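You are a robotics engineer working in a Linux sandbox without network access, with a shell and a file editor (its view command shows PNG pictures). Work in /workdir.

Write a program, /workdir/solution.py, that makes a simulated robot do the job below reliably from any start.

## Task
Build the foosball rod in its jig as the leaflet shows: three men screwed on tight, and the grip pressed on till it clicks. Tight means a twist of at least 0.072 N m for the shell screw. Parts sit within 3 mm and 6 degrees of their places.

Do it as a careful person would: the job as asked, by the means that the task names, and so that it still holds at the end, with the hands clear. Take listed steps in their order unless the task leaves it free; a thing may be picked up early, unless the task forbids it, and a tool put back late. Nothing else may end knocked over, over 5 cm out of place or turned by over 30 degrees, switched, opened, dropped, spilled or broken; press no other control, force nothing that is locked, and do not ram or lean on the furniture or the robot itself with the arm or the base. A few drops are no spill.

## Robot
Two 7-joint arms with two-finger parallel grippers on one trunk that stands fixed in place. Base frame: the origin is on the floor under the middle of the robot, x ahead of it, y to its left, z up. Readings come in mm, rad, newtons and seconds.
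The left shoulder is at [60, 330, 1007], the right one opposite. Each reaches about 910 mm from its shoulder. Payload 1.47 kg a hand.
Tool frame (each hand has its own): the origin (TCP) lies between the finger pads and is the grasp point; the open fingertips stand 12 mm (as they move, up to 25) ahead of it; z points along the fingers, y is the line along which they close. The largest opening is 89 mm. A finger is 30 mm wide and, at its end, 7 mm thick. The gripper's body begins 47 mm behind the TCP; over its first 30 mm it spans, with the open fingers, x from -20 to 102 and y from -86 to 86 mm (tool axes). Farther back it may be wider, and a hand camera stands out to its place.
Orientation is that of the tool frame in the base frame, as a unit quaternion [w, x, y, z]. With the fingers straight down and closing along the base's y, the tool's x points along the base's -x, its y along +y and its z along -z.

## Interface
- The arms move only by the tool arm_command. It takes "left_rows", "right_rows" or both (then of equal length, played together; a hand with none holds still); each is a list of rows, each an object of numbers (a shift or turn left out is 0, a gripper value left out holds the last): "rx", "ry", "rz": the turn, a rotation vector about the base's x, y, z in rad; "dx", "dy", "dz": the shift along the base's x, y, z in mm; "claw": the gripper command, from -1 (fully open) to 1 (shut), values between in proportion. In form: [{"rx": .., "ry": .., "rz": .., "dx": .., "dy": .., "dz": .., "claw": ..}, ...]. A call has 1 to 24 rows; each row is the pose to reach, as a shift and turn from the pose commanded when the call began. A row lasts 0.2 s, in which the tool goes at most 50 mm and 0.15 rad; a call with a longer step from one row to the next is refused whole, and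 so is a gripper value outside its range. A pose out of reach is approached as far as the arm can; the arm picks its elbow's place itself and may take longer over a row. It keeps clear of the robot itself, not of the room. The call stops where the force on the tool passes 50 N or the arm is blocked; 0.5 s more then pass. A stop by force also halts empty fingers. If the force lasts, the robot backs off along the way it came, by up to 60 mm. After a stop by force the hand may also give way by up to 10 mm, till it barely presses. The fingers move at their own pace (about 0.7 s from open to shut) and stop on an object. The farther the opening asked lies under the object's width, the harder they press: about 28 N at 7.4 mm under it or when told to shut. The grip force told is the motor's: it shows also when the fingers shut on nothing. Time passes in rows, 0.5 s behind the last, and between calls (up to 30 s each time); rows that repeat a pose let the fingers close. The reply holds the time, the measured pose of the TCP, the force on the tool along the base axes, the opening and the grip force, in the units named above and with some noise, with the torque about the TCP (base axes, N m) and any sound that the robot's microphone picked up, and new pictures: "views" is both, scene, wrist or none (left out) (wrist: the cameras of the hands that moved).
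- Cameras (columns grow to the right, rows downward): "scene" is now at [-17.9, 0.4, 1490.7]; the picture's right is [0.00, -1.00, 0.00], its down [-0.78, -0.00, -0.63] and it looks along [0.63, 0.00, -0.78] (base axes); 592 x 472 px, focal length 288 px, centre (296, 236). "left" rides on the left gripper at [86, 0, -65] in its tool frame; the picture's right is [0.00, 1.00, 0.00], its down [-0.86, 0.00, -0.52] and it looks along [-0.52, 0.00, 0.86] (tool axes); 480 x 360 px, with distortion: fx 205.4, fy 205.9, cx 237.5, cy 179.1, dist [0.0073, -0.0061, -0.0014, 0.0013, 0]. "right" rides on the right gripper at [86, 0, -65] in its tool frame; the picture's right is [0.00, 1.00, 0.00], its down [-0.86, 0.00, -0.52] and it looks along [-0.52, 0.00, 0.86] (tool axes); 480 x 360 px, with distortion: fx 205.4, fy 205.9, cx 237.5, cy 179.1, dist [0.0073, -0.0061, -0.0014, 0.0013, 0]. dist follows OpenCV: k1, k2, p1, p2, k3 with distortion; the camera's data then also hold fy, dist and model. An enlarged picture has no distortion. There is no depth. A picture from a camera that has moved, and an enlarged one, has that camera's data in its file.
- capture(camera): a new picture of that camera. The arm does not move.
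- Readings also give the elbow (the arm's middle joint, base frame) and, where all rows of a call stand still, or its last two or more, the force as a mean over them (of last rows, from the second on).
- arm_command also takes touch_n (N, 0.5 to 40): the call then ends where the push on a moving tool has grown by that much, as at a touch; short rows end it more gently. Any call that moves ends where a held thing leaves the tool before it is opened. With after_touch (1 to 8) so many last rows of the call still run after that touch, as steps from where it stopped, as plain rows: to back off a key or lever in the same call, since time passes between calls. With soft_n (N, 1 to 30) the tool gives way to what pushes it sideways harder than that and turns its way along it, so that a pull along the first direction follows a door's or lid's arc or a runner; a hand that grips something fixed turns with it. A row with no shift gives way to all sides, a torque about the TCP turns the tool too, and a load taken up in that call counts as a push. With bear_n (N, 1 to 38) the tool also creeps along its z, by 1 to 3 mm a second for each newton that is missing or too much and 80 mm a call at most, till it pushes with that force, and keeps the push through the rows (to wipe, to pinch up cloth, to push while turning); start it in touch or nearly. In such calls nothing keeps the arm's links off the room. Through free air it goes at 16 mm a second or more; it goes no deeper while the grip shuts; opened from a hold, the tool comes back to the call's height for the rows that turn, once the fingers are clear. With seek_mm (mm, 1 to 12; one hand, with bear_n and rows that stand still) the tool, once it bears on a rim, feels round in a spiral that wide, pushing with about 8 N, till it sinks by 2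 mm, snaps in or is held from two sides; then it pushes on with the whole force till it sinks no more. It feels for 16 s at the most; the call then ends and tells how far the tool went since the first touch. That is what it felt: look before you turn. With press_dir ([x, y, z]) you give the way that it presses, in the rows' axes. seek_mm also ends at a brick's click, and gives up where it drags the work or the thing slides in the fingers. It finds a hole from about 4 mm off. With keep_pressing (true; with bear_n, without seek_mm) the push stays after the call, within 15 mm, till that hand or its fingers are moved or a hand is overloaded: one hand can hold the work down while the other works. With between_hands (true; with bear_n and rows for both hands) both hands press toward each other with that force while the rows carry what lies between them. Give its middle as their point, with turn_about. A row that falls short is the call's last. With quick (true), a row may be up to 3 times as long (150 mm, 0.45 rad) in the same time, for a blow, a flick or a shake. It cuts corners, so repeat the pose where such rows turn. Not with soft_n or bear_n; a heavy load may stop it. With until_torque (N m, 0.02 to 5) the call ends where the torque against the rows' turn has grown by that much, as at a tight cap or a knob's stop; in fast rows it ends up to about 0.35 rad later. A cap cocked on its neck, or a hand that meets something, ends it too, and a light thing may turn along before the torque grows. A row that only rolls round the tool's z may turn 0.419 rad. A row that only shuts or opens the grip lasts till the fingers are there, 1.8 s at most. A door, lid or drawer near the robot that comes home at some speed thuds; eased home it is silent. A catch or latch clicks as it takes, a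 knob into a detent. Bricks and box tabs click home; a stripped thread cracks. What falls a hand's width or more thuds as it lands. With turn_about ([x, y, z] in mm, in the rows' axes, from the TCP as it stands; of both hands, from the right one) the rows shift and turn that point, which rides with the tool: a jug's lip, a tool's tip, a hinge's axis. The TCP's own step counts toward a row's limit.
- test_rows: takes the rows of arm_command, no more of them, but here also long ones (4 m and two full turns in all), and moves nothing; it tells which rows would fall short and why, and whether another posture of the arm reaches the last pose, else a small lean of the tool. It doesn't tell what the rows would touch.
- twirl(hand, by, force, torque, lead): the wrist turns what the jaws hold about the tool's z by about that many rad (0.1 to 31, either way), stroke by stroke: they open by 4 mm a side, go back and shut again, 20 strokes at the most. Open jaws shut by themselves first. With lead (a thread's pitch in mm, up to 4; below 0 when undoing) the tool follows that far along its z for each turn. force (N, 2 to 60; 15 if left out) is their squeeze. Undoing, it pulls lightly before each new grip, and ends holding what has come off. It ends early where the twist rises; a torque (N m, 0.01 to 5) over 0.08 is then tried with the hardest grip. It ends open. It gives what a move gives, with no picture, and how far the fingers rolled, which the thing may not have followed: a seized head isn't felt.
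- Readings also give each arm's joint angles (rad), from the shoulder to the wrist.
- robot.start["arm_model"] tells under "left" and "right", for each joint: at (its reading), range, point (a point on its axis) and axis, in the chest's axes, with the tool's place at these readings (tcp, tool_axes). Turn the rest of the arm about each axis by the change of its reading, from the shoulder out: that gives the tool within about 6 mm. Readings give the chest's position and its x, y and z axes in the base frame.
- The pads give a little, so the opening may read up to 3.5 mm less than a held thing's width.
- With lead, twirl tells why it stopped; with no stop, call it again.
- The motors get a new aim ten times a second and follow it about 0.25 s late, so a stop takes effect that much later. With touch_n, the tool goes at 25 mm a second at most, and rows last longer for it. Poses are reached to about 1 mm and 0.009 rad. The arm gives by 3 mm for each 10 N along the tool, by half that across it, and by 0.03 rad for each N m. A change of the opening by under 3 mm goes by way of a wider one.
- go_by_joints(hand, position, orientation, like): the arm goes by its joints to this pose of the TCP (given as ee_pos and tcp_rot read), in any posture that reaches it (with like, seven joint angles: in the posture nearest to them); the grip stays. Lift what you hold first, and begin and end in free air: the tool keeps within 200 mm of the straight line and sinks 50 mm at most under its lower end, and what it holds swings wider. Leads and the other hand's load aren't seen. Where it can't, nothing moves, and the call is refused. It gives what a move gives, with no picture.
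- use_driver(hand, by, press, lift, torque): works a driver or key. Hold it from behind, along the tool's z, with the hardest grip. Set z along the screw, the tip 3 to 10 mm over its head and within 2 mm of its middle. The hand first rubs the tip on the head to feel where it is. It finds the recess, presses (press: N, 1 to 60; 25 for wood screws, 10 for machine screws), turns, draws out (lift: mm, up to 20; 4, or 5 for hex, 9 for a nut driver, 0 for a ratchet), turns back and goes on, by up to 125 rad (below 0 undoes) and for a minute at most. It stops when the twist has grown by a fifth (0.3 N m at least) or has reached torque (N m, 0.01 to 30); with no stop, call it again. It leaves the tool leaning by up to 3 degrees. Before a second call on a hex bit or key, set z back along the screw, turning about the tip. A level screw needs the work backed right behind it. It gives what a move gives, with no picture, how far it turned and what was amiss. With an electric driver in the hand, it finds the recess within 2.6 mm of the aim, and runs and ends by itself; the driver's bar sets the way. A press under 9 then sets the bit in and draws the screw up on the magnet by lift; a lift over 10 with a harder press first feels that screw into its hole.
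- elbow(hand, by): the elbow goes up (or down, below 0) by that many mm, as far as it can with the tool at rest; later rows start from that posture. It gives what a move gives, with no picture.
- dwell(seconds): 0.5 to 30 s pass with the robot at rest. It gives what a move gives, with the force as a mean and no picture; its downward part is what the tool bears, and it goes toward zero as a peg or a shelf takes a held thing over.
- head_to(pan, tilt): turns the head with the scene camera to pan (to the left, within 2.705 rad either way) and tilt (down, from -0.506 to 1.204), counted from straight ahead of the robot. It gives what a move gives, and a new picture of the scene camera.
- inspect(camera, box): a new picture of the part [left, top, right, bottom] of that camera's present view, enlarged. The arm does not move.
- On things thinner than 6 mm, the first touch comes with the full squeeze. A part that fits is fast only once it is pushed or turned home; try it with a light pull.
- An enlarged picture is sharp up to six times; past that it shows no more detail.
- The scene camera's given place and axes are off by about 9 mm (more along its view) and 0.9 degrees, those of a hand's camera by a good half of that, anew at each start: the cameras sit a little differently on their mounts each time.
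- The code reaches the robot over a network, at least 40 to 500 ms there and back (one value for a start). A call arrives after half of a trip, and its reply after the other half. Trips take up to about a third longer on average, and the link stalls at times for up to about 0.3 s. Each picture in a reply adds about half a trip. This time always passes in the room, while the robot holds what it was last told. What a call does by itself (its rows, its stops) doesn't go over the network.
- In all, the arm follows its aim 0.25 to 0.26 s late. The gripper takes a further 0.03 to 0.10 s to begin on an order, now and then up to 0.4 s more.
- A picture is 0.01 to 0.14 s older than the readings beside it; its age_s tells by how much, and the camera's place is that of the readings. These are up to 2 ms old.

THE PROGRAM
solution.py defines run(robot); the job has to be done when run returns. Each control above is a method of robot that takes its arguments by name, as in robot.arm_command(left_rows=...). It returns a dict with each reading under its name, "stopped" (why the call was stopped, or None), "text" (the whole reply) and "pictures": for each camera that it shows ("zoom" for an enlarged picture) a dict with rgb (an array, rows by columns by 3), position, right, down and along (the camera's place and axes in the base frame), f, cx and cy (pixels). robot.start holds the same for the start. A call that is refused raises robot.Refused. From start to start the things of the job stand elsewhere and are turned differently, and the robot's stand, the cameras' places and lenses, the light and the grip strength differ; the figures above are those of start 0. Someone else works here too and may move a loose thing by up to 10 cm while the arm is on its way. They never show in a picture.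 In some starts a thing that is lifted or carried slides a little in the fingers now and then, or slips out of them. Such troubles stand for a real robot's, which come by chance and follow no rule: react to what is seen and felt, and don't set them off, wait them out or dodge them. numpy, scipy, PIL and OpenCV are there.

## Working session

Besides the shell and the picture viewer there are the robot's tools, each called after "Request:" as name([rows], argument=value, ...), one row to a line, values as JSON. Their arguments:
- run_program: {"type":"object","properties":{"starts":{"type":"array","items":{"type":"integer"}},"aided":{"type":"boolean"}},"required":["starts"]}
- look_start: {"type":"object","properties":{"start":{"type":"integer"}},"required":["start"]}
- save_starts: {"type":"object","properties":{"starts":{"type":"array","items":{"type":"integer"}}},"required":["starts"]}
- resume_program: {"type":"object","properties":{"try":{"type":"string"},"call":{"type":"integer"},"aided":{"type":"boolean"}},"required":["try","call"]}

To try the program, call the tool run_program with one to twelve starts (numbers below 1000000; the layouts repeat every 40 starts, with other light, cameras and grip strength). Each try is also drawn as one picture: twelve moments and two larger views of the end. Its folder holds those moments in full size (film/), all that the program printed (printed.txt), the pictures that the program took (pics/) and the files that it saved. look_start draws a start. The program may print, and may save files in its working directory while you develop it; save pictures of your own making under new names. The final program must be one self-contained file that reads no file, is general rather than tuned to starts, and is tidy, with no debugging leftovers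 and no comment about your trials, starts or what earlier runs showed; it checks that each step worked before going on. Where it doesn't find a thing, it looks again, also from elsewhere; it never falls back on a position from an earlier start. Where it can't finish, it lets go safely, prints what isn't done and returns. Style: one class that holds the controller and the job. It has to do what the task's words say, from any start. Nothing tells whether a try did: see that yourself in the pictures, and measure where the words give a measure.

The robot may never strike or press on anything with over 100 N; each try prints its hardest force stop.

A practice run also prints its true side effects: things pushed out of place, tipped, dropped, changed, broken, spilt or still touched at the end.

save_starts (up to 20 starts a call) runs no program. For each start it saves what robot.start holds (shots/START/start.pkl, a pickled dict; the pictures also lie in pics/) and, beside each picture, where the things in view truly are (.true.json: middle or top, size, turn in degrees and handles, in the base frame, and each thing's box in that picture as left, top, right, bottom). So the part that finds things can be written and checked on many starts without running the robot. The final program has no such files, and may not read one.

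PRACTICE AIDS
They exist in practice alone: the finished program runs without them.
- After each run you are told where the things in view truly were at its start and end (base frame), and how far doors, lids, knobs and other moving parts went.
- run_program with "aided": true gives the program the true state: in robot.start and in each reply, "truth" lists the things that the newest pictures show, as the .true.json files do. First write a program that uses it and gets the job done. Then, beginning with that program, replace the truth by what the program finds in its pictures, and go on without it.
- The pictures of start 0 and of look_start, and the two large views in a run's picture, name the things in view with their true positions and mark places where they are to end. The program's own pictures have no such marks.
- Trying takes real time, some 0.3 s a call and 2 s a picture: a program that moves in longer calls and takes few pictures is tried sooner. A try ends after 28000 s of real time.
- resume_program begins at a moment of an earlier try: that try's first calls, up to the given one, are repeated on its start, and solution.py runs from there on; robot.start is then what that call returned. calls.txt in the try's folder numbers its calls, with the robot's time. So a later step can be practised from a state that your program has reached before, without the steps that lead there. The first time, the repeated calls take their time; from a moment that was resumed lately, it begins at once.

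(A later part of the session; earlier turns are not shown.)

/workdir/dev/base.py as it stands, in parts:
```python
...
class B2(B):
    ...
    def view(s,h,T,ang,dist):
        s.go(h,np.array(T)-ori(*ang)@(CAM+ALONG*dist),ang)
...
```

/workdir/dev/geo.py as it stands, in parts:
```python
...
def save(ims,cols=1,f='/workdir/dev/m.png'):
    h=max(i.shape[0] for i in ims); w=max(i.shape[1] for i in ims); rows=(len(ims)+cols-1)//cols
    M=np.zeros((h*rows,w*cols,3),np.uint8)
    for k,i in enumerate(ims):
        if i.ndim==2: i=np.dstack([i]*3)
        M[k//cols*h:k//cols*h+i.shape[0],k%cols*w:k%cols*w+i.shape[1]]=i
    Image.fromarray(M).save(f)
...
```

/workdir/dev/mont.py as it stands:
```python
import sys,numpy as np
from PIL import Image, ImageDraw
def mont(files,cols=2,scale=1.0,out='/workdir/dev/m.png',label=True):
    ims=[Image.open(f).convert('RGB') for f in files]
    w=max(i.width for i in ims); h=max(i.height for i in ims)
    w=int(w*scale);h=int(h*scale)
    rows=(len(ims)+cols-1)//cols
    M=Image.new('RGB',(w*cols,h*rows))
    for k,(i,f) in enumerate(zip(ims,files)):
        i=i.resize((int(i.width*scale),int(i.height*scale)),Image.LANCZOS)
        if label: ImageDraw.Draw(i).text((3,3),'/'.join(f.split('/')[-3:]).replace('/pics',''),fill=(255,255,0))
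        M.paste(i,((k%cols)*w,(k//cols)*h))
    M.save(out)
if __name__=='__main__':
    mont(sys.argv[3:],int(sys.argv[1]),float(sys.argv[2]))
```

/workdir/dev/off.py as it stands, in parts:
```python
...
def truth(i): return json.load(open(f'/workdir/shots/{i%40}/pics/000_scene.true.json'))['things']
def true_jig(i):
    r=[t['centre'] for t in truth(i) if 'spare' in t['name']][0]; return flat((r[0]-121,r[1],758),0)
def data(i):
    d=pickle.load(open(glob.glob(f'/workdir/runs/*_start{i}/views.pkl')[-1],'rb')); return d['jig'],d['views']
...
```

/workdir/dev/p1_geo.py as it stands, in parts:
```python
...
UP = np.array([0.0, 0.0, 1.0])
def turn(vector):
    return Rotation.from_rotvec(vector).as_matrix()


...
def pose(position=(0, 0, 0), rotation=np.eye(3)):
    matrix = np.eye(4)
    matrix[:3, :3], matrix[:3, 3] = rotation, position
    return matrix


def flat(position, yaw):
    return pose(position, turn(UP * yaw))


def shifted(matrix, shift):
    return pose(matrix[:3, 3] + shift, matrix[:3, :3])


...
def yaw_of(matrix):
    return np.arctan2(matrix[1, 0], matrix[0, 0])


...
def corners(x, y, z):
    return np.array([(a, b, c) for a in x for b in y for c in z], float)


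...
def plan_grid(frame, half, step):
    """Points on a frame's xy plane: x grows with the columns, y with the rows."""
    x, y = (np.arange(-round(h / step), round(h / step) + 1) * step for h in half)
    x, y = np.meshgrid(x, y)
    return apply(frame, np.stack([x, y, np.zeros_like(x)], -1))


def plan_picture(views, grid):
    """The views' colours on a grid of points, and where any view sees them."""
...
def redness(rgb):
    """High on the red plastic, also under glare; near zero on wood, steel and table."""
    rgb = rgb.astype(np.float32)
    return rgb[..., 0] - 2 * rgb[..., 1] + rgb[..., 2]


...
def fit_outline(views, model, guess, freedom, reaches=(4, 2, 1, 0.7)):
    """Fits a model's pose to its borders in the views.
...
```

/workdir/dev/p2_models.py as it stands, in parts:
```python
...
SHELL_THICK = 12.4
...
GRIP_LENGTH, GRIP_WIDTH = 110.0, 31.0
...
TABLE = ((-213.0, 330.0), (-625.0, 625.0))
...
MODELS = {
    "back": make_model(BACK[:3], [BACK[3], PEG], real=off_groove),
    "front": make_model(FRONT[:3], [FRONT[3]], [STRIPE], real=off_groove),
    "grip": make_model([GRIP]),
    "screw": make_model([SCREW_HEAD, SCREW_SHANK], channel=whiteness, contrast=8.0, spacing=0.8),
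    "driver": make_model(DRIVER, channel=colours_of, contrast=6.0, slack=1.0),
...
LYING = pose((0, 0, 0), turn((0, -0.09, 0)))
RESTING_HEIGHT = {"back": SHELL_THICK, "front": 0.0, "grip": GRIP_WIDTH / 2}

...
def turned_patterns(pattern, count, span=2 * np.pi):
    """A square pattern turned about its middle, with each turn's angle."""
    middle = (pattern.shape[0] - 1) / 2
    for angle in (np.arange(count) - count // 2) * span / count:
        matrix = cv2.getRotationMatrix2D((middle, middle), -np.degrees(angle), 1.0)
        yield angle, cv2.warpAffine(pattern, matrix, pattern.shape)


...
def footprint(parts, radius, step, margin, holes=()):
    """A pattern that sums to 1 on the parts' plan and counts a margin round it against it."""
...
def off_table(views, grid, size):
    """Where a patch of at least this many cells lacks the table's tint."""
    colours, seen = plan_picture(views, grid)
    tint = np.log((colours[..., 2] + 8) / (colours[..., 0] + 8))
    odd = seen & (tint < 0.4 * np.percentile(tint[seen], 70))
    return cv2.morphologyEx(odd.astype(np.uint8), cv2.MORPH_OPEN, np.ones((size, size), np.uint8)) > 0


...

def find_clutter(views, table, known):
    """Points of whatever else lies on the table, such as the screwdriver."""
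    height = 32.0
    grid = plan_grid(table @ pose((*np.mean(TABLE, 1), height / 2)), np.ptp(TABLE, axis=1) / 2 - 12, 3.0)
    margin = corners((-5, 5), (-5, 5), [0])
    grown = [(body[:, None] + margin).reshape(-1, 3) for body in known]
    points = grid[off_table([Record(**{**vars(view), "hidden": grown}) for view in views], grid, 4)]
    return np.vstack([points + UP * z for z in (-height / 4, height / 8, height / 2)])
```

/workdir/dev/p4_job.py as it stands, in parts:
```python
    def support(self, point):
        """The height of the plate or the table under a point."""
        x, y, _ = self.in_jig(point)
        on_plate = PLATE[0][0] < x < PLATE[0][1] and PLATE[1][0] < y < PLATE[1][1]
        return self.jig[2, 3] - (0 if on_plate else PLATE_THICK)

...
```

```bash
cd /workdir; cat dev/x5.py; grep -v '^   #' runs/022_start2/log.txt | cut -c1-220 | head -50; cat dev/off.py
```

```text
def tr(b):
    o=b.robot.r.inspect(camera='scene',box=[200,150,400,300]); b.robot.n+=1
    return [ t['yaw'] for t in o['truth'] if (t['name']=='shell screw' and abs(t['centre'][1]-60)<5)]
def run(robot):
    b = make_builder(robot, ('021', 361)); b.robot.n=369
    try:
        hand='right'
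        b.call('dwell',seconds=0.5)
        for i in range(40):
            tip=apply(b.held_pose(hand),DRIVER_TIP)
            o=b.robot.r.arm_command(right_rows=[dict(rz=-0.01*(k+1)) for k in range(2)],bear_n=10,press_dir=[0,0,-1],keep_pressing=True,turn_about=(tip-b.tool(hand)[:3,3]).tolist()); b.readings.update(o)
            ts=[o['right_ft_torque'][2]]+[b.robot.r.dwell(seconds=0.5)['right_ft_torque'][2] for k in range(3)]
            extra = [l for l in o['text'].split('\n') if not l.startswith(('left_', 'right_', 'time:', 'chest', 'head pan', 'stopped'))]
            note(i,b.in_jig(apply(b.held_pose(hand),DRIVER_TIP)), 'az %.1f'%np.degrees(heading_and_lean(b.tool(hand))[0]), tr(b), o['right_contact_force'], ts, o['stopped'], extra)
    except Exception:
        print(traceback.format_exc())
0 [-17.11 192.16  28.11] az 66.1 [-102.0] [-0.3, -0.7, 8.1] [-0.01, -0.01, -0.01, 0.05] None ["right joints allow a turn about the tool's z of: [5.585, -0.698]"]
1 [-16.95 192.09  28.15] az 64.9 [-102.0] [0.7, -0.5, 9.3] [0.03, 0.01, 0.01, 0.05] None ["right joints allow a turn about the tool's z of: [5.585, -0.698]"]
2 [-17.11 192.04  27.73] az 63.9 [-102.0] [-0.3, -1.0, 8.8] [-0.01, -0.02, 0.02, 0.01] None ["right joints allow a turn about the tool's z of: [5.585, -0.698]"]
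3 [-16.62 192.08  28.04] az 62.9 [-102.0] [0.0, -0.5, 9.5] [0.02, 0.03, 0.01, -0.01] None ["right joints allow a turn about the tool's z of: [5.585, -0.698]"]
4 [-16.64 191.91  27.93] az 61.7 [-102.0] [-0.1, -2.3, 9.3] [0.05, 0.08, 0.04, 0.04] None ["right joints allow a turn about the tool's z of: [6.283, -0.698]"]
5 [-16.69 192.65  27.85] az 60.5 [-103.0] [-0.6, -1.7, 9.2] [0.1, 0.09, 0.12, 0.09] None ["right joints allow a turn about the tool's z of: [6.283, -0.698]"]
6 [-16.45 192.51  27.87] az 59.6 [-104.0] [-0.4, -1.8, 7.6] [0.15, 0.1, 0.14, 0.1] None ["right joints allow a turn about the tool's z of: [6.283, -0.698]"]
7 [-16.6  192.67  27.81] az 58.3 [-105.0] [1.3, -0.7, 9.2] [0.12, 0.18, 0.11, 0.14] None ["right joints allow a turn about the tool's z of: [6.283, -0.524]"]
8 [-16.3  193.2   27.83] az 57.3 [-106.0] [0.8, -1.2, 10.0] [0.08, 0.11, 0.09, 0.08] None ["right joints allow a turn about the tool's z of: [6.283, -0.524]"]
9 [-16.37 193.23  27.85] az 55.9 [-108.0] [1.8, -1.3, 8.9] [0.2, 0.16, 0.15, 0.13] None ["right joints allow a turn about the tool's z of: [6.283, -0.524]"]
10 [-16.41 193.13  27.79] az 55.0 [-109.0] [0.2, -0.7, 8.9] [0.16, 0.13, 0.12, 0.07] None ["right joints allow a turn about the tool's z of: [6.283, -0.524]"]
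11 [-16.07 193.39  27.81] az 53.8 [-110.0] [0.4, -1.0, 10.4] [0.13, 0.11, 0.09, 0.11] None ["right joints allow a turn about the tool's z of: [6.283, -0.524]"]
12 [-16.04 193.14  27.86] az 53.0 [-111.0] [-0.6, -1.9, 9.1] [0.16, 0.13, 0.09, 0.18] None ["right joints allow a turn about the tool's z of: [6.283, -0.524]"]
13 [-16.07 193.26  27.94] az 51.6 [-112.0] [0.1, -1.3, 9.4] [0.16, 0.12, 0.08, 0.14] None ["right joints allow a turn about the tool's z of: [6.283, -0.524]"]
14 [-15.97 193.05  27.8 ] az 50.5 [-113.0] [-1.0, -1.1, 10.3] [0.17, 0.18, 0.13, 0.15] None ["right joints allow a turn about the tool's z of: [6.283, -0.524]"]
15 [-16.2  193.28  27.91] az 49.6 [-114.0] [0.4, -2.0, 9.2] [0.1, 0.13, 0.15, 0.18] None ["right joints allow a turn about the tool's z of: [6.283, -1.92]"]
16 [-16.19 193.23  27.89] az 48.2 [-116.0] [1.0, -0.8, 9.4] [0.13, 0.13, 0.12, 0.16] None ["right joints allow a turn about the tool's z of: [6.283, -1.92]"]
17 [-16.04 193.12  27.88] az 47.2 [-117.0] [0.7, -1.2, 8.6] [0.19, 0.16, 0.14, 0.15] None ["right joints allow a turn about the tool's z of: [6.283, -1.92]"]
18 [-16.24 193.17  27.86] az 45.8 [-118.0] [1.1, -1.0, 9.4] [0.15, 0.18, 0.14, 0.13] None ["right joints allow a turn about the tool's z of: [6.283, -1.92]"]
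19 [-15.75 193.18  28.07] az 44.5 [-119.0] [-0.2, -0.2, 8.6] [0.21, 0.15, 0.15, 0.15] None ["right joints allow a turn about the tool's z of: [6.283, -1.92]"]
20 [-15.72 193.26  28.06] az 43.6 [-120.0] [2.2, -1.0, 8.8] [0.1, 0.18, 0.15, 0.19] None ["right joints allow a turn about the tool's z of: [6.283, -1.92]"]
21 [-15.5  193.12  27.76] az 42.3 [-121.0] [0.4, 0.1, 9.4] [0.2, 0.14, 0.14, 0.14] None ["right joints allow a turn about the tool's z of: [6.283, -1.92]"]
22 [-15.94 193.21  27.76] az 41.1 [-122.0] [1.4, -1.5, 9.4] [0.16, 0.16, 0.11, 0.14] None ["right joints allow a turn about the tool's z of: [6.283, -1.92]"]
23 [-15.57 193.3   27.87] az 39.9 [-124.0] [0.8, -1.0, 9.8] [0.18, 0.13, 0.14, 0.12] None ["right joints allow a turn about the tool's z of: [6.283, -1.92]"]
24 [-15.71 192.97  27.84] az 38.8 [-125.0] [0.9, -1.8, 8.8] [0.17, 0.2, 0.17, 0.13] None ["right joints allow a turn about the tool's z of: [6.283, -2.094]"]
25 [-15.81 192.82  27.75] az 37.7 [-126.0] [0.5, -1.7, 9.6] [0.19, 0.18, 0.09, 0.15] None ["right joints allow a turn about the tool's z of: [6.109, -2.094]"]
26 [-15.75 193.2   27.74] az 36.6 [-127.0] [1.1, -1.8, 10.1] [0.2, 0.18, 0.16, 0.16] None ["right joints allow a turn about the tool's z of: [5.934, -2.094]"]
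27 [-15.71 193.04  27.76] az 35.3 [-128.0] [0.1, -1.5, 8.5] [0.21, 0.19, 0.19, 0.17] None ["right joints allow a turn about the tool's z of: [5.934, -2.094]"]
28 [-15.83 192.73  27.71] az 34.4 [-129.0] [1.5, -0.4, 10.3] [0.22, 0.21, 0.15, 0.16] None ["right joints allow a turn about the tool's z of: [5.76, -2.094]"]
29 [-15.92 192.9   27.65] az 33.0 [-131.0] [0.4, -1.8, 9.2] [0.15, 0.16, 0.16, 0.15] None ["right joints allow a turn about the tool's z of: [5.585, -2.094]"]
30 [-16.39 192.8   27.54] az 31.8 [-132.0] [1.7, -1.4, 9.5] [0.22, 0.17, 0.2, 0.19] None ["right joints allow a turn about the tool's z of: [5.585, -2.094]"]
31 [-16.48 192.56  27.81] az 30.8 [-133.0] [0.5, -0.6, 7.9] [0.25, 0.22, 0.19, 0.13] None ["right joints allow a turn about the tool's z of: [5.411, -2.094]"]
32 [-16.75 192.75  27.58] az 29.3 [-134.0] [1.9, -1.2, 9.9] [0.19, 0.2, 0.16, 0.15] None ["right joints allow a turn about the tool's z of: [5.411, -2.269]"]
33 [-16.83 192.82  27.51] az 28.6 [-135.0] [0.7, -0.3, 8.7] [0.19, 0.2, 0.18, 0.15] None ["right joints allow a turn about the tool's z of: [5.236, -2.269]"]
34 [-17.11 192.81  27.92] az 27.7 [-136.0] [-0.9, -1.6, 9.2] [0.23, 0.19, 0.21, 0.2] None ["right joints allow a turn about the tool's z of: [5.236, -2.269]"]
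35 [-17.   192.36  27.76] az 26.5 [-137.0] [0.1, -1.0, 11.1] [0.21, 0.25, 0.17, 0.2] None ["right joints allow a turn about the tool's z of: [5.236, -2.269]"]
36 [-17.17 192.37  27.69] az 24.8 [-139.0] [0.6, 0.2, 8.1] [0.18, 0.21, 0.2, 0.2] None ["right joints allow a turn about the tool's z of: [5.061, -2.269]"]
37 [-16.79 192.37  27.6 ] az 24.2 [-140.0] [-0.1, -0.3, 9.6] [0.2, 0.16, 0.17, 0.21] None ["right joints allow a turn about the tool's z of: [5.061, -2.269]"]
38 [-16.61 192.36  27.64] az 22.9 [-141.0] [-0.7, -1.7, 10.1] [0.19, 0.18, 0.22, 0.15] None ["right joints allow a turn about the tool's z of: [5.061, -2.443]"]
39 [-16.28 192.31  27.68] az 21.6 [-142.0] [1.1, -1.0, 9.2] [0.22, 0.14, 0.18, 0.17] None ["right joints allow a turn about the tool's z of: [5.061, -2.443]"]
import pickle,sys,json,time,glob
exec(open('/workdir/dev/p1_geo.py').read()); exec(open('/workdir/dev/p2_models.py').read())
import geo
def truth(i): return json.load(open(f'/workdir/shots/{i%40}/pics/000_scene.true.json'))['things']
def true_jig(i):
    r=[t['centre'] for t in truth(i) if 'spare' in t['name']][0]; return flat((r[0]-121,r[1],758),0)
def data(i):
    d=pickle.load(open(glob.glob(f'/workdir/runs/*_start{i}/views.pkl')[-1],'rb')); return d['jig'],d['views']
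def draw(view,model,place,im=None):
    im=view.rgb.copy() if im is None else im; pts,n=outline(view,model,place)
    for p in project(view,apply(place,pts)): cv2.circle(im,tuple(np.round(p*16).astype(int)),12,(0,255,0),-1,cv2.LINE_AA,4)
    return im
```

```bash
cd /workdir; ls runs/012_start2/fit_*.png | head -30; grep -n "FIT\|above\|down\|height" runs/012_start2/log.txt | cut -c1-150 | head -60
```

```text
runs/012_start2/fit_0056.png
runs/012_start2/fit_0067.png
runs/012_start2/fit_0074.png
runs/012_start2/fit_0079.png
runs/012_start2/fit_0097.png
runs/012_start2/fit_0106.png
runs/012_start2/fit_0122.png
runs/012_start2/fit_0127.png
runs/012_start2/fit_0136.png
runs/012_start2/fit_0144.png
runs/012_start2/fit_0150.png
runs/012_start2/fit_0168.png
runs/012_start2/fit_0174.png
runs/012_start2/fit_0184.png
runs/012_start2/fit_0196.png
runs/012_start2/fit_0203.png
runs/012_start2/fit_0214.png
runs/012_start2/fit_0224.png
runs/012_start2/fit_0231.png
runs/012_start2/fit_0248.png
runs/012_start2/fit_0258.png
runs/012_start2/fit_0270.png
60:FIT back share 1.00 moved [ 0.35  0.62 -0.21] [-0.25 -1.27  1.94] in jig [-105.19  306.9    -5.8 ]
72:FIT back share 0.99 moved [-0.12  0.73  0.13] [ 0.28 -7.95  0.33] in jig [  -1.23 -124.95   41.52]
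76:above [  -0.23 -190.11   17.49]
78:down [   0.07 -190.21   16.39]
82:FIT back share 0.98 moved [-0.27 -0.58  1.04] [-139.21   -5.19    7.75] in jig [  -0.27 -190.58   13.44]
89:FIT back share 1.00 moved [-0.11  0.43 -0.18] [-0.31 -1.38 -0.05] in jig [-100.69  363.69   -5.78]
108:FIT back share 1.00 moved [-0.24  1.52 -0.4 ] [-0.23 -1.78  8.84] in jig [-56.48  78.24  12.  ]
118:FIT back share 0.88 moved [1.08 0.53 0.6 ] [  0.43 -12.07   7.04] in jig [  2.24 -64.37  43.61]
131:above [ 0.09 -0.61 17.36]
133:down [ 0.53 -0.11 12.57]
137:FIT back share 0.99 moved [-0.07  0.19 -0.61] [ -2.61 -12.29   4.84] in jig [-0.07  0.19 11.79]
144:FIT back share 1.00 moved [-0.84 -0.1  -0.33] [-0.15 -1.82  1.89] in jig [-127.29  445.75   -5.93]
154:FIT back share 1.00 moved [-0.41  0.24  0.07] [ 0.03 -9.6   2.58] in jig [  0.4  124.52  42.55]
159:above [  0.28 189.74  17.13]
161:down [  0.18 189.84  16.03]
165:FIT back share 0.97 moved [-0.27 -0.28 -0.77] [-5.36 -8.86 -1.52] in jig [ -0.27 189.72  11.63]
173:FIT bumper share 0.80 moved [-0.31 -0.32 -0.36] [-0.01  0.55 -0.05] in jig [121.32  -0.31   1.64]
192:FIT bumper share 0.85 moved [-1.06 -0.23 -1.7 ] [0.01 0.09 0.04] in jig [ 0.23  0.34 10.7 ]
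200:FIT front share 0.99 moved [-0.25  1.12 -0.14] [-0.81 -0.19  9.61] in jig [ -82.42 -519.43  -18.14]
211:FIT front share 0.99 moved [0.36 0.49 0.26] [-2.65  4.44  1.37] in jig [   0.79 -126.43   43.62]
220:above [   0.43 -190.03   22.51]
222:down [  -0.12 -189.97   17.26]
226:FIT front share 0.89 moved [ 0.03 -0.32  4.34] [-44.62  -3.83   3.6 ] in jig [   0.03 -190.32   16.74]
230:height 3.586163789257398
236:FIT front share 1.00 moved [-0.31  0.33 -0.09] [-0.44 -0.52 11.66] in jig [-161.4  -300.76  -18.08]
248:FIT front share 0.99 moved [0.63 0.79 0.26] [-3.22  0.37  1.78] in jig [  0.43 -64.82  41.64]
255:above [ 0.24  0.13 21.4 ]
257:down [-0.16  0.23 14.8 ]
261:FIT front share 0.93 moved [ 0.2  -0.14  1.94] [-17.13 -23.06   5.21] in jig [ 0.2  -0.14 14.34]
265:height 1.586117951262736
271:FIT front share 1.00 moved [-0.16 -0.36 -0.08] [ 0.47 -0.54 12.6 ] in jig [-143.59 -393.65  -18.07]
289:FIT front share 0.99 moved [ 1.3   0.83 -0.3 ] [-0.72 -0.41  5.83] in jig [-57.17  76.7   -0.3 ]
300:FIT front share 1.00 moved [-0.21 -0.05  0.95] [-0.14 -0.04  2.72] in jig [ -0.87 126.67  43.85]
309:above [ -0.22 190.18  22.84]
311:down [ -0.07 189.93  13.7 ]
315:FIT front share 0.93 moved [ 0.01 -0.14  0.66] [ -3.72 -12.08  -1.78] in jig [  0.01 189.86  13.06]
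319:height 0.20368473720645852
```

```bash
cd /workdir; python3 dev/mont.py 3 1 runs/012_start2/fit_0074.png runs/012_start2/fit_0122.png runs/012_start2/fit_0136.png runs/012_start2/fit_0184.png runs/012_start2/fit_0258.png runs/012_start2/fit_0270.png
```

```text
(no output)
```

View /workdir/dev/m.png

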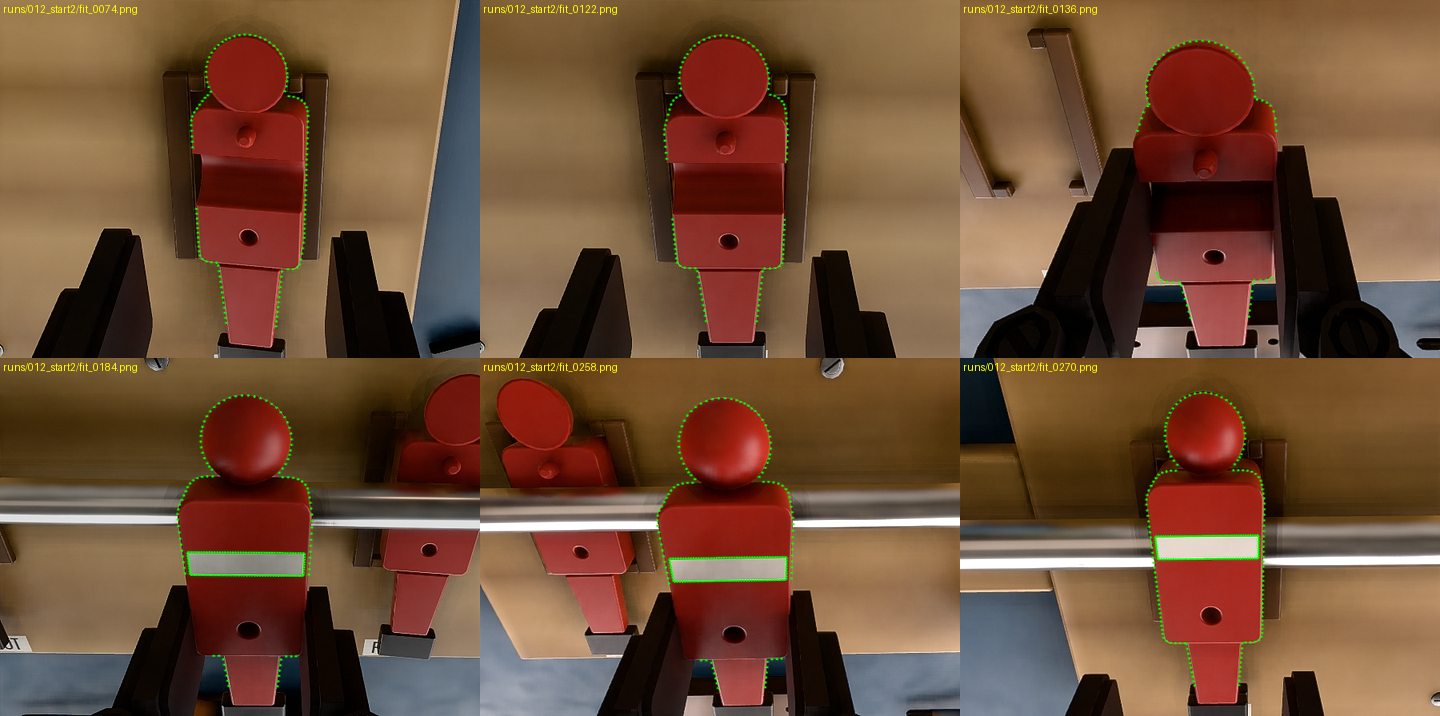

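```bash
cd /workdir/dev; python3 - <<'EOF'
s=open('p2_models.py').read()
old=s[s.index("def find_clutter"):]
new='''def unexplained(views, grid, known, size):
    """Where the grid shows neither the table nor one of the known bodies."""
    margin = corners((-5, 5), (-5, 5), [0])
    grown = [(body[:, None] + margin).reshape(-1, 3) for body in known]
    return off_table([Record(**{**vars(view), "hidden": view.hidden + grown}) for view in views], grid, size)


def find_drivers(views, frame, half, support):
    """The screwdriver, told by its handle's orange ends and black middle; a list of one or none."""
    step = 3.0
    grid = plan_grid(shifted(frame, UP * 20), half, step)
    colours, seen = plan_picture(views, grid)
    red, green, blue = np.moveaxis(colours, 2, 0)
    orange = (red > 1.6 * green) & (red > 2.2 * blue) & (red > 70) & (green - blue > 0.1 * red)
    black = seen & (colours.max(2) < 0.45 * np.median(colours.max(2)[seen]))
    patterns = [footprint([corners(x, (-y, y), [0]) for x, y in spans], 108, step, 9) for spans in (
        [((-100, -84), 12), ((-22, -3), 11)], [((-74, -34), 13)])]
    scores = [[cv2.filter2D(mask.astype(np.float32), -1, turned) for _, turned in turned_patterns(pattern, 48)]
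              for mask, pattern in zip((orange, black), patterns)]
    score = np.minimum(*np.array(scores))
    index, row, column = np.unravel_index(np.argmax(score), score.shape)
    print('  score',score.max())
    point, yaw = grid[row, column], (index - 24) * np.pi / 24 + yaw_of(frame)
    handle = flat((*point[:2], support(point) + RESTING_HEIGHT["driver"]), yaw)
    fits = [fit_outline(views, MODELS["driver"], handle @ way @ TIP_DOWN, (8, 8, 0.1, 0.001, 0.001, 0.1), (8, 4, 2, 1))
            for way in (pose(), flat((-102, 0, 0), np.pi))]
    print('  ',[round(f[1],2) for f in fits])
    place, share = max(fits, key=lambda fit: fit[1])
    return [Record(kind="driver", pose=place, share=share, done=False)] if score.max() > 0.15 and share > 0.5 else []


def find_clutter(views, table, known):
    """Points of whatever else lies on the table."""
    height = 32.0
    grid = plan_grid(table @ pose((*np.mean(TABLE, 1), height / 2)), np.ptp(TABLE, axis=1) / 2 - 12, 3.0)
    points = grid[unexplained(views, grid, known, 4)]
    return np.vstack([points + UP * z for z in (-height / 4, height / 8, height / 2)])
'''
s=s.replace(old,new)
s=s.replace('''RESTING_HEIGHT = {"back": SHELL_THICK, "front": 0.0, "grip": GRIP_WIDTH / 2}''','''TIP_DOWN = pose((0, 0, 0), turn((0, 0.07, 0)))
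RESTING_HEIGHT = {"back": SHELL_THICK, "front": 0.0, "grip": GRIP_WIDTH / 2, "driver": 13.0}''')
open('p2_models.py','w').write(s)
EOF
cat > s10.py <<'EOF'
exec(open('off.py').read())
ims=[]
for i in range(10):
    jig,views=data(i); table=shifted(jig,-UP*18)
    fr=jig@pose((50,0,-18)); sup=lambda p: jig[2,3]-18
    t=time.time(); d=find_drivers(views,fr,(280,640),sup)
    T=[t for t in truth(i) if 'driver' in t['name']][0]
    print(i,T['centre'],T['yaw'],[(np.round(x.pose[:3,3]),round(np.degrees(yaw_of(x.pose))),round(x.share,2)) for x in d],round(time.time()-t,1))
    F=flat((*T['centre'][:2],760),np.radians(T['yaw']))
    c,s=plan_picture(views,plan_grid(F,(120,35),0.5)); ims.append(c.astype(np.uint8))
geo.save(ims,3)
EOF
python3 s10.py; grep -n "def save" -A8 geo.py
```

```text
  score 0.4406115
   [np.float64(0.28), np.float64(0.26)]
0 [547.0, -252.0, 755.0] 92.0 [] 0.5
  score 0.36296296
   [np.float64(0.25), np.float64(0.35)]
1 [550.0, -284.0, 755.0] 83.0 [] 0.4
  score 0.501794
   [np.float64(0.27), np.float64(0.97)]
2 [482.0, -206.0, 755.0] 94.0 [(array([ 492., -196.,  738.]), 93, np.float64(0.97))] 0.4
  score 0.54814816
   [np.float64(0.85), np.float64(0.41)]
3 [395.0, -46.0, 755.0] 86.0 [(array([390., -58., 750.]), 84, np.float64(0.85))] 0.4
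  score 0.6375969
   [np.float64(0.44), np.float64(0.3)]
4 [436.0, -81.0, 755.0] 79.0 [] 0.4
  score 0.50694174
   [np.float64(0.25), np.float64(0.95)]
5 [419.0, -63.0, 755.0] 86.0 [(array([435., -68., 735.]), 85, np.float64(0.95))] 0.4
  score 0.5561022
   [np.float64(0.51), np.float64(0.61)]
6 [512.0, -173.0, 755.0] 88.0 [(array([ 533., -171.,  744.]), 91, np.float64(0.61))] 0.4
  score 0.58075136
   [np.float64(0.74), np.float64(0.48)]
7 [523.0, -122.0, 755.0] 91.0 [(array([ 503., -126.,  754.]), 91, np.float64(0.74))] 0.4
  score 0.52498645
   [np.float64(0.46), np.float64(0.47)]
8 [490.0, -221.0, 755.0] 86.0 [] 0.4
  score 0.5833334
   [np.float64(0.94), np.float64(0.23)]
9 [434.0, -132.0, 755.0] 92.0 [(array([ 425., -132.,  764.]), 91, np.float64(0.94))] 0.4
62:def save(ims,cols=1,f='/workdir/dev/m.png'):
63-    h=max(i.shape[0] for i in ims); w=max(i.shape[1] for i in ims); rows=(len(ims)+cols-1)//cols
64-    M=np.zeros((h*rows,w*cols,3),np.uint8)
65-    for k,i in enumerate(ims):
66-        if i.ndim==2: i=np.dstack([i]*3)
67-        M[k//cols*h:k//cols*h+i.shape[0],k%cols*w:k%cols*w+i.shape[1]]=i
68-    Image.fromarray(M).save(f)
69-np.set_printoptions(suppress=True,precision=2,linewidth=200)
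```

View /workdir/dev/m.png

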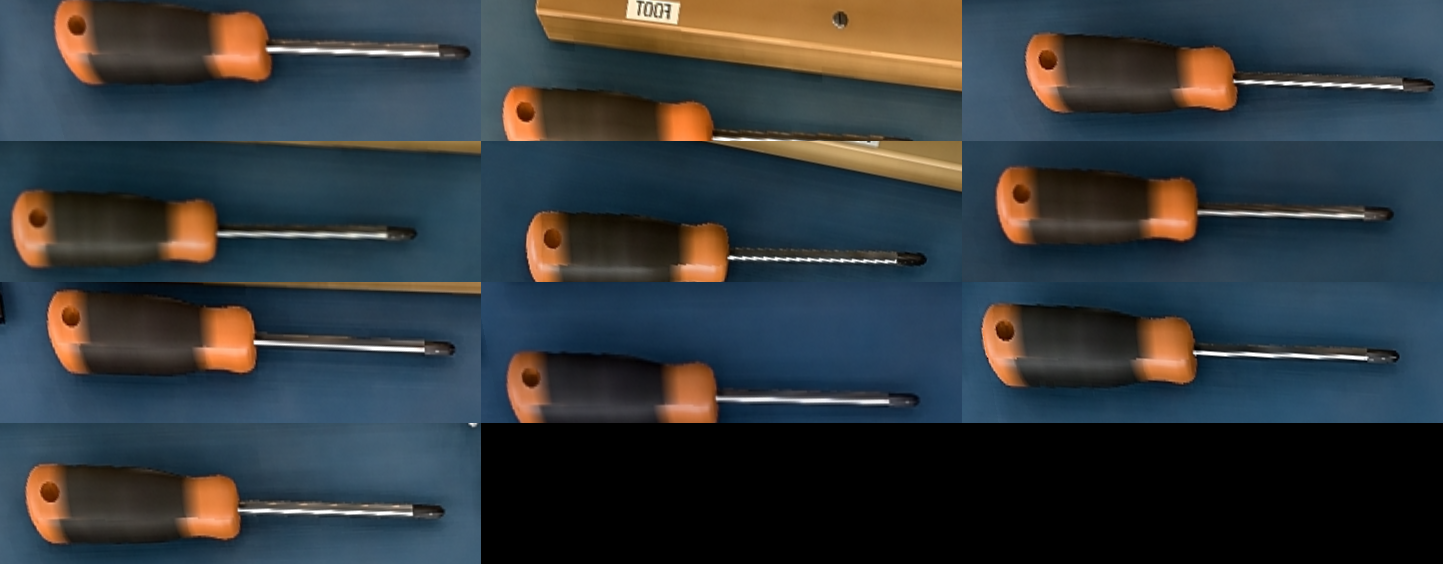

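```bash
cd /workdir/dev; python3 - <<'EOF'
s=open('p2_models.py').read()
old=s[s.index("def unexplained"):]
new='''def find_drivers(views, frame, half, support):
    """The screwdriver, told by its handle's orange ends and dark middle; a list of one or none."""
    step, turns = 3.0, 72
    grid = plan_grid(shifted(frame, UP * 20), half, step)
    colours, _ = plan_picture(views, grid)
    red, green, blue = np.moveaxis(colours, 2, 0)
    orange = (redness(colours) > 12) & (red > 2 * blue) & (green - blue > 0.12 * red)
    dark = off_table(views, grid, 1) & (colours.max(2) < 90) & (red < 1.7 * blue)
    ends, middle = ([corners(x, (-y, y), [0]) for x, y in spans]
                    for spans in ([((-49, -35), 13), ((27, 49), 12)], [((-31, 22), 14)]))
    scores = np.array([[cv2.filter2D(mask.astype(np.float32), -1, turned)
                        for _, turned in turned_patterns(footprint(parts, 63, step, 9), turns)]
                       for mask, parts in ((orange, ends), (dark, middle))])
    score = np.sqrt(np.maximum(scores, 0).prod(0))
    index, row, column = np.unravel_index(np.argmax(score), score.shape)
    point, yaw = grid[row, column], 2 * np.pi * index / turns + yaw_of(frame)
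    fits = [fit_outline(views, MODELS["driver"],
                        flat((*point[:2], support(point) + RESTING_HEIGHT["driver"]), way) @ pose((51, 0, 0)) @ TIP_DOWN,
                        (8, 8, 0.1, 0.001, 0.001, 0.1), (8, 4, 2, 1)) for way in (yaw, yaw + np.pi)]
    print('  ',score.max(),[round(f[1],2) for f in fits])
    place, share = max(fits, key=lambda fit: fit[1])
    return [Record(kind="driver", pose=place, share=share, done=False)] if score.max() > 0.3 and share > 0.5 else []


def find_clutter(views, table, known):
    """Points of whatever else lies on the table."""
    height = 32.0
    grid = plan_grid(table @ pose((*np.mean(TABLE, 1), height / 2)), np.ptp(TABLE, axis=1) / 2 - 12, 3.0)
    margin = corners((-5, 5), (-5, 5), [0])
    grown = [(body[:, None] + margin).reshape(-1, 3) for body in known]
    points = grid[off_table([Record(**{**vars(view), "hidden": grown}) for view in views], grid, 4)]
    return np.vstack([points + UP * z for z in (-height / 4, height / 8, height / 2)])
'''
s=s.replace(old,new)
open('p2_models.py','w').write(s)
EOF
python3 s10.py
```

```text
   0.81374013 [np.float64(0.32), np.float64(0.94)]
0 [547.0, -252.0, 755.0] 92.0 [(array([ 568., -242.,  748.]), 90, np.float64(0.94))] 0.6
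   0.348649 [np.float64(0.4), np.float64(0.77)]
1 [550.0, -284.0, 755.0] 83.0 [(array([ 526., -290.,  743.]), 85, np.float64(0.77))] 0.5
   0.810931 [np.float64(0.27), np.float64(0.97)]
2 [482.0, -206.0, 755.0] 94.0 [(array([ 491., -196.,  738.]), 93, np.float64(0.97))] 0.5
   0.6494199 [np.float64(0.34), np.float64(0.79)]
3 [395.0, -46.0, 755.0] 86.0 [(array([388., -58., 750.]), 86, np.float64(0.79))] 0.5
   0.61667275 [np.float64(0.22), np.float64(0.66)]
4 [436.0, -81.0, 755.0] 79.0 [(array([422., -75., 745.]), 80, np.float64(0.66))] 0.5
   0.6212731 [np.float64(0.31), np.float64(0.95)]
5 [419.0, -63.0, 755.0] 86.0 [(array([435., -68., 735.]), 85, np.float64(0.95))] 0.5
   0.81492054 [np.float64(0.34), np.float64(0.74)]
6 [512.0, -173.0, 755.0] 88.0 [(array([ 527., -170.,  744.]), 90, np.float64(0.74))] 0.5
   0.79262966 [np.float64(0.44), np.float64(0.76)]
7 [523.0, -122.0, 755.0] 91.0 [(array([ 503., -126.,  754.]), 91, np.float64(0.76))] 0.5
   0.7638935 [np.float64(0.46), np.float64(0.77)]
8 [490.0, -221.0, 755.0] 86.0 [(array([ 490., -226.,  757.]), 87, np.float64(0.77))] 0.5
   0.814316 [np.float64(0.27), np.float64(0.94)]
9 [434.0, -132.0, 755.0] 92.0 [(array([ 425., -132.,  764.]), 91, np.float64(0.94))] 0.5
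```

```bash
cd /workdir/dev; python3 - <<'EOF'
s=open('p2_models.py').read()
s=s.replace('''    colours, _ = plan_picture(views, grid)
    red, green, blue = np.moveaxis(colours, 2, 0)
    orange = (redness(colours) > 12) & (red > 2 * blue) & (green - blue > 0.12 * red)
    dark = off_table(views, grid, 1) & (colours.max(2) < 90) & (red < 1.7 * blue)
''','''    colours, seen = plan_picture(views, grid)
    red, green, blue = np.moveaxis(colours, 2, 0)
    orange = (red > 1.55 * green) & (red > 2 * blue) & (green - blue > 0.12 * red)
    dark = off_table(views, grid, 1) & (colours.max(2) < np.median(colours.max(2)[seen])) & (red < 1.7 * blue)
''')
open('p2_models.py','w').write(s)
EOF
python3 s10.py | grep '^ '; python3 - <<'EOF'
import os; os.chdir('/workdir/dev')
exec(open('off.py').read())
for i in range(30):
    J=true_jig(i); T=truth(i)
    f=lambda n:[tuple(int(v) for v in (t['centre'][0]-J[0,3],t['centre'][1]-J[1,3])) for t in T if n in t['name']]
    print(i,J[:2,3].astype(int),'S',f('shell screw'),'G',f('grip'),[int(t['yaw']) for t in T if 'grip' in t['name']],'F',f('front'))
EOF
```

```text
   0.8047032 [np.float64(0.32), np.float64(0.94)]
   0.42658988 [np.float64(0.4), np.float64(0.77)]
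   0.7572747 [np.float64(0.27), np.float64(0.97)]
   0.697896 [np.float64(0.38), np.float64(0.9)]
   0.63676137 [np.float64(0.26), np.float64(0.64)]
   0.6122763 [np.float64(0.31), np.float64(0.95)]
   0.79629034 [np.float64(0.34), np.float64(0.74)]
   0.7814542 [np.float64(0.44), np.float64(0.76)]
   0.73458487 [np.float64(0.44), np.float64(0.78)]
   0.8100954 [np.float64(0.27), np.float64(0.94)]
0 [ 693 -130] S [(-124, 378), (-174, 58), (78, 148)] G [(-44, -352)] [-26] F [(-117, -535), (-145, -298), (93, -508)]
1 [ 693 -130] S [(-170, 176), (-202, -158), (70, 358)] G [(52, -329)] [-6] F [(-43, -412), (-139, -358), (19, -513)]
2 [ 643 -130] S [(-191, 84), (-181, 116), (84, -11)] G [(53, -363)] [-6] F [(-145, -295), (-126, -393), (-99, -515)]
3 [543  70] S [(-72, 503), (-147, -243), (-161, 31)] G [(193, -363)] [-34] F [(-88, -291), (-37, -378), (-53, -509)]
4 [593 -30] S [(-207, 387), (-195, 139), (79, 235)] G [(11, -327)] [-16] F [(-105, -273), (-126, -386), (-2, -568)]
5 [593  20] S [(87, 303), (167, 33), (-203, 232)] G [(11, -360)] [-38] F [(-126, -302), (-117, -381), (5, -536)]
6 [643 -30] S [(78, 3), (-143, 237), (-158, 45)] G [(30, -400)] [-42] F [(-62, -297), (-122, -397), (-22, -536)]
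7 [693  20] S [(-195, 428), (-178, 218), (-164, 25)] G [(64, -383)] [-24] F [(-155, -327), (-65, -500), (-45, -348)]
8 [643 -80] S [(-179, 111), (-118, 159), (-164, 322)] G [(65, -332)] [-21] F [(-138, -499), (-107, -291), (-31, -399)]
9 [593 -80] S [(-181, 182), (161, 221), (-113, 66)] G [(10, -413)] [-21] F [(-122, -292), (-125, -401), (-44, -563)]
10 [643 -80] S [(60, 307), (-200, 160)] G [(50, -356)] [-38] F [(-115, -298), (-132, -523), (-78, -438)]
11 [693  20] S [(-201, -76), (-128, 120), (-202, -115)] G [(-51, -380)] [-51] F [(18, -289), (4, -512), (-193, -361)]
12 [593 -30] S [(-128, 186), (-191, 365), (-207, 190)] G [(58, -341)] [-24] F [(-75, -295), (-42, -509), (-128, -387)]
13 [543 -30] S [(-123, -7), (-178, 146), (160, 162)] G [(49, -340)] [-36] F [(-101, -318), (24, -527), (-118, -470)]
14 [693  20] S [(-176, 15), (-183, 253), (-182, 159)] G [(62, -399)] [-24] F [(-134, -282), (-123, -355), (-31, -492)]
15 [693 -80] S [(-178, 187), (-192, 504), (-181, -20)] G [(-24, -425)] [-22] F [(-81, -288), (-149, -369), (-124, -457)]
16 [593 -80] S [(-169, 33), (-146, 211), (-184, 85)] G [(21, -341)] [-26] F [(-118, -303), (-145, -443), (29, -483)]
17 [593  20] S [(-174, 167), (82, 148), (86, -92)] G [(191, -372)] [-5] F [(-75, -325), (-21, -453), (-164, -484)]
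18 [693  20] S [(-117, -7), (-196, 54)] G [(36, -328)] [-3] F [(-110, -294), (-134, -391), (1, -451)]
19 [693  20] S [(57, 451), (-173, 254), (-109, 90)] G [(42, -404)] [-37] F [(-78, -286), (-119, -377), (-128, -482)]
20 [593 -30] S [(-156, 403), (-202, -173), (167, 251)] G [(60, -374)] [-15] F [(-79, -312), (-77, -375), (-60, -496)]
21 [ 643 -130] S [(-186, -38), (-185, -130), (-190, 130)] G [(173, -244)] [-27] F [(-93, -306), (-24, -399), (-12, -522)]
22 [ 543 -130] S [(-181, 199), (75, -53), (-170, 91)] G [(-26, -339)] [-15] F [(50, -366), (-126, -339), (-83, -497)]
23 [643 -80] S [(-65, 298), (60, 312), (-132, 209)] G [(46, -397)] [-3] F [(-131, -308), (-84, -376), (-85, -488)]
24 [643 -30] S [(-125, 227), (-149, 473), (68, 297)] G [(59, -386)] [-1] F [(-120, -287), (-130, -372), (-41, -550)]
25 [593  70] S [(-157, 28), (-107, 397), (84, -27)] G [(-10, -408)] [-13] F [(-73, -306), (-50, -550), (-114, -459)]
26 [ 543 -130] S [(-175, 215), (-167, 117), (174, 5)] G [(65, -403)] [-17] F [(-138, -308), (-6, -374), (-43, -534)]
27 [693 -80] S [(-197, 228), (-181, 142), (-130, 179)] G [(192, -256)] [-14] F [(18, -327), (-129, -356), (29, -505)]
28 [543  20] S [(-138, 224), (-123, 2), (80, 326)] G [(73, -390)] [-19] F [(-39, -349), (-66, -510), (-151, -366)]
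29 [643  70] S [(-130, 199), (-129, 76), (-181, -38)] G [(60, -375)] [-21] F [(18, -287), (-107, -367), (8, -481)]
```

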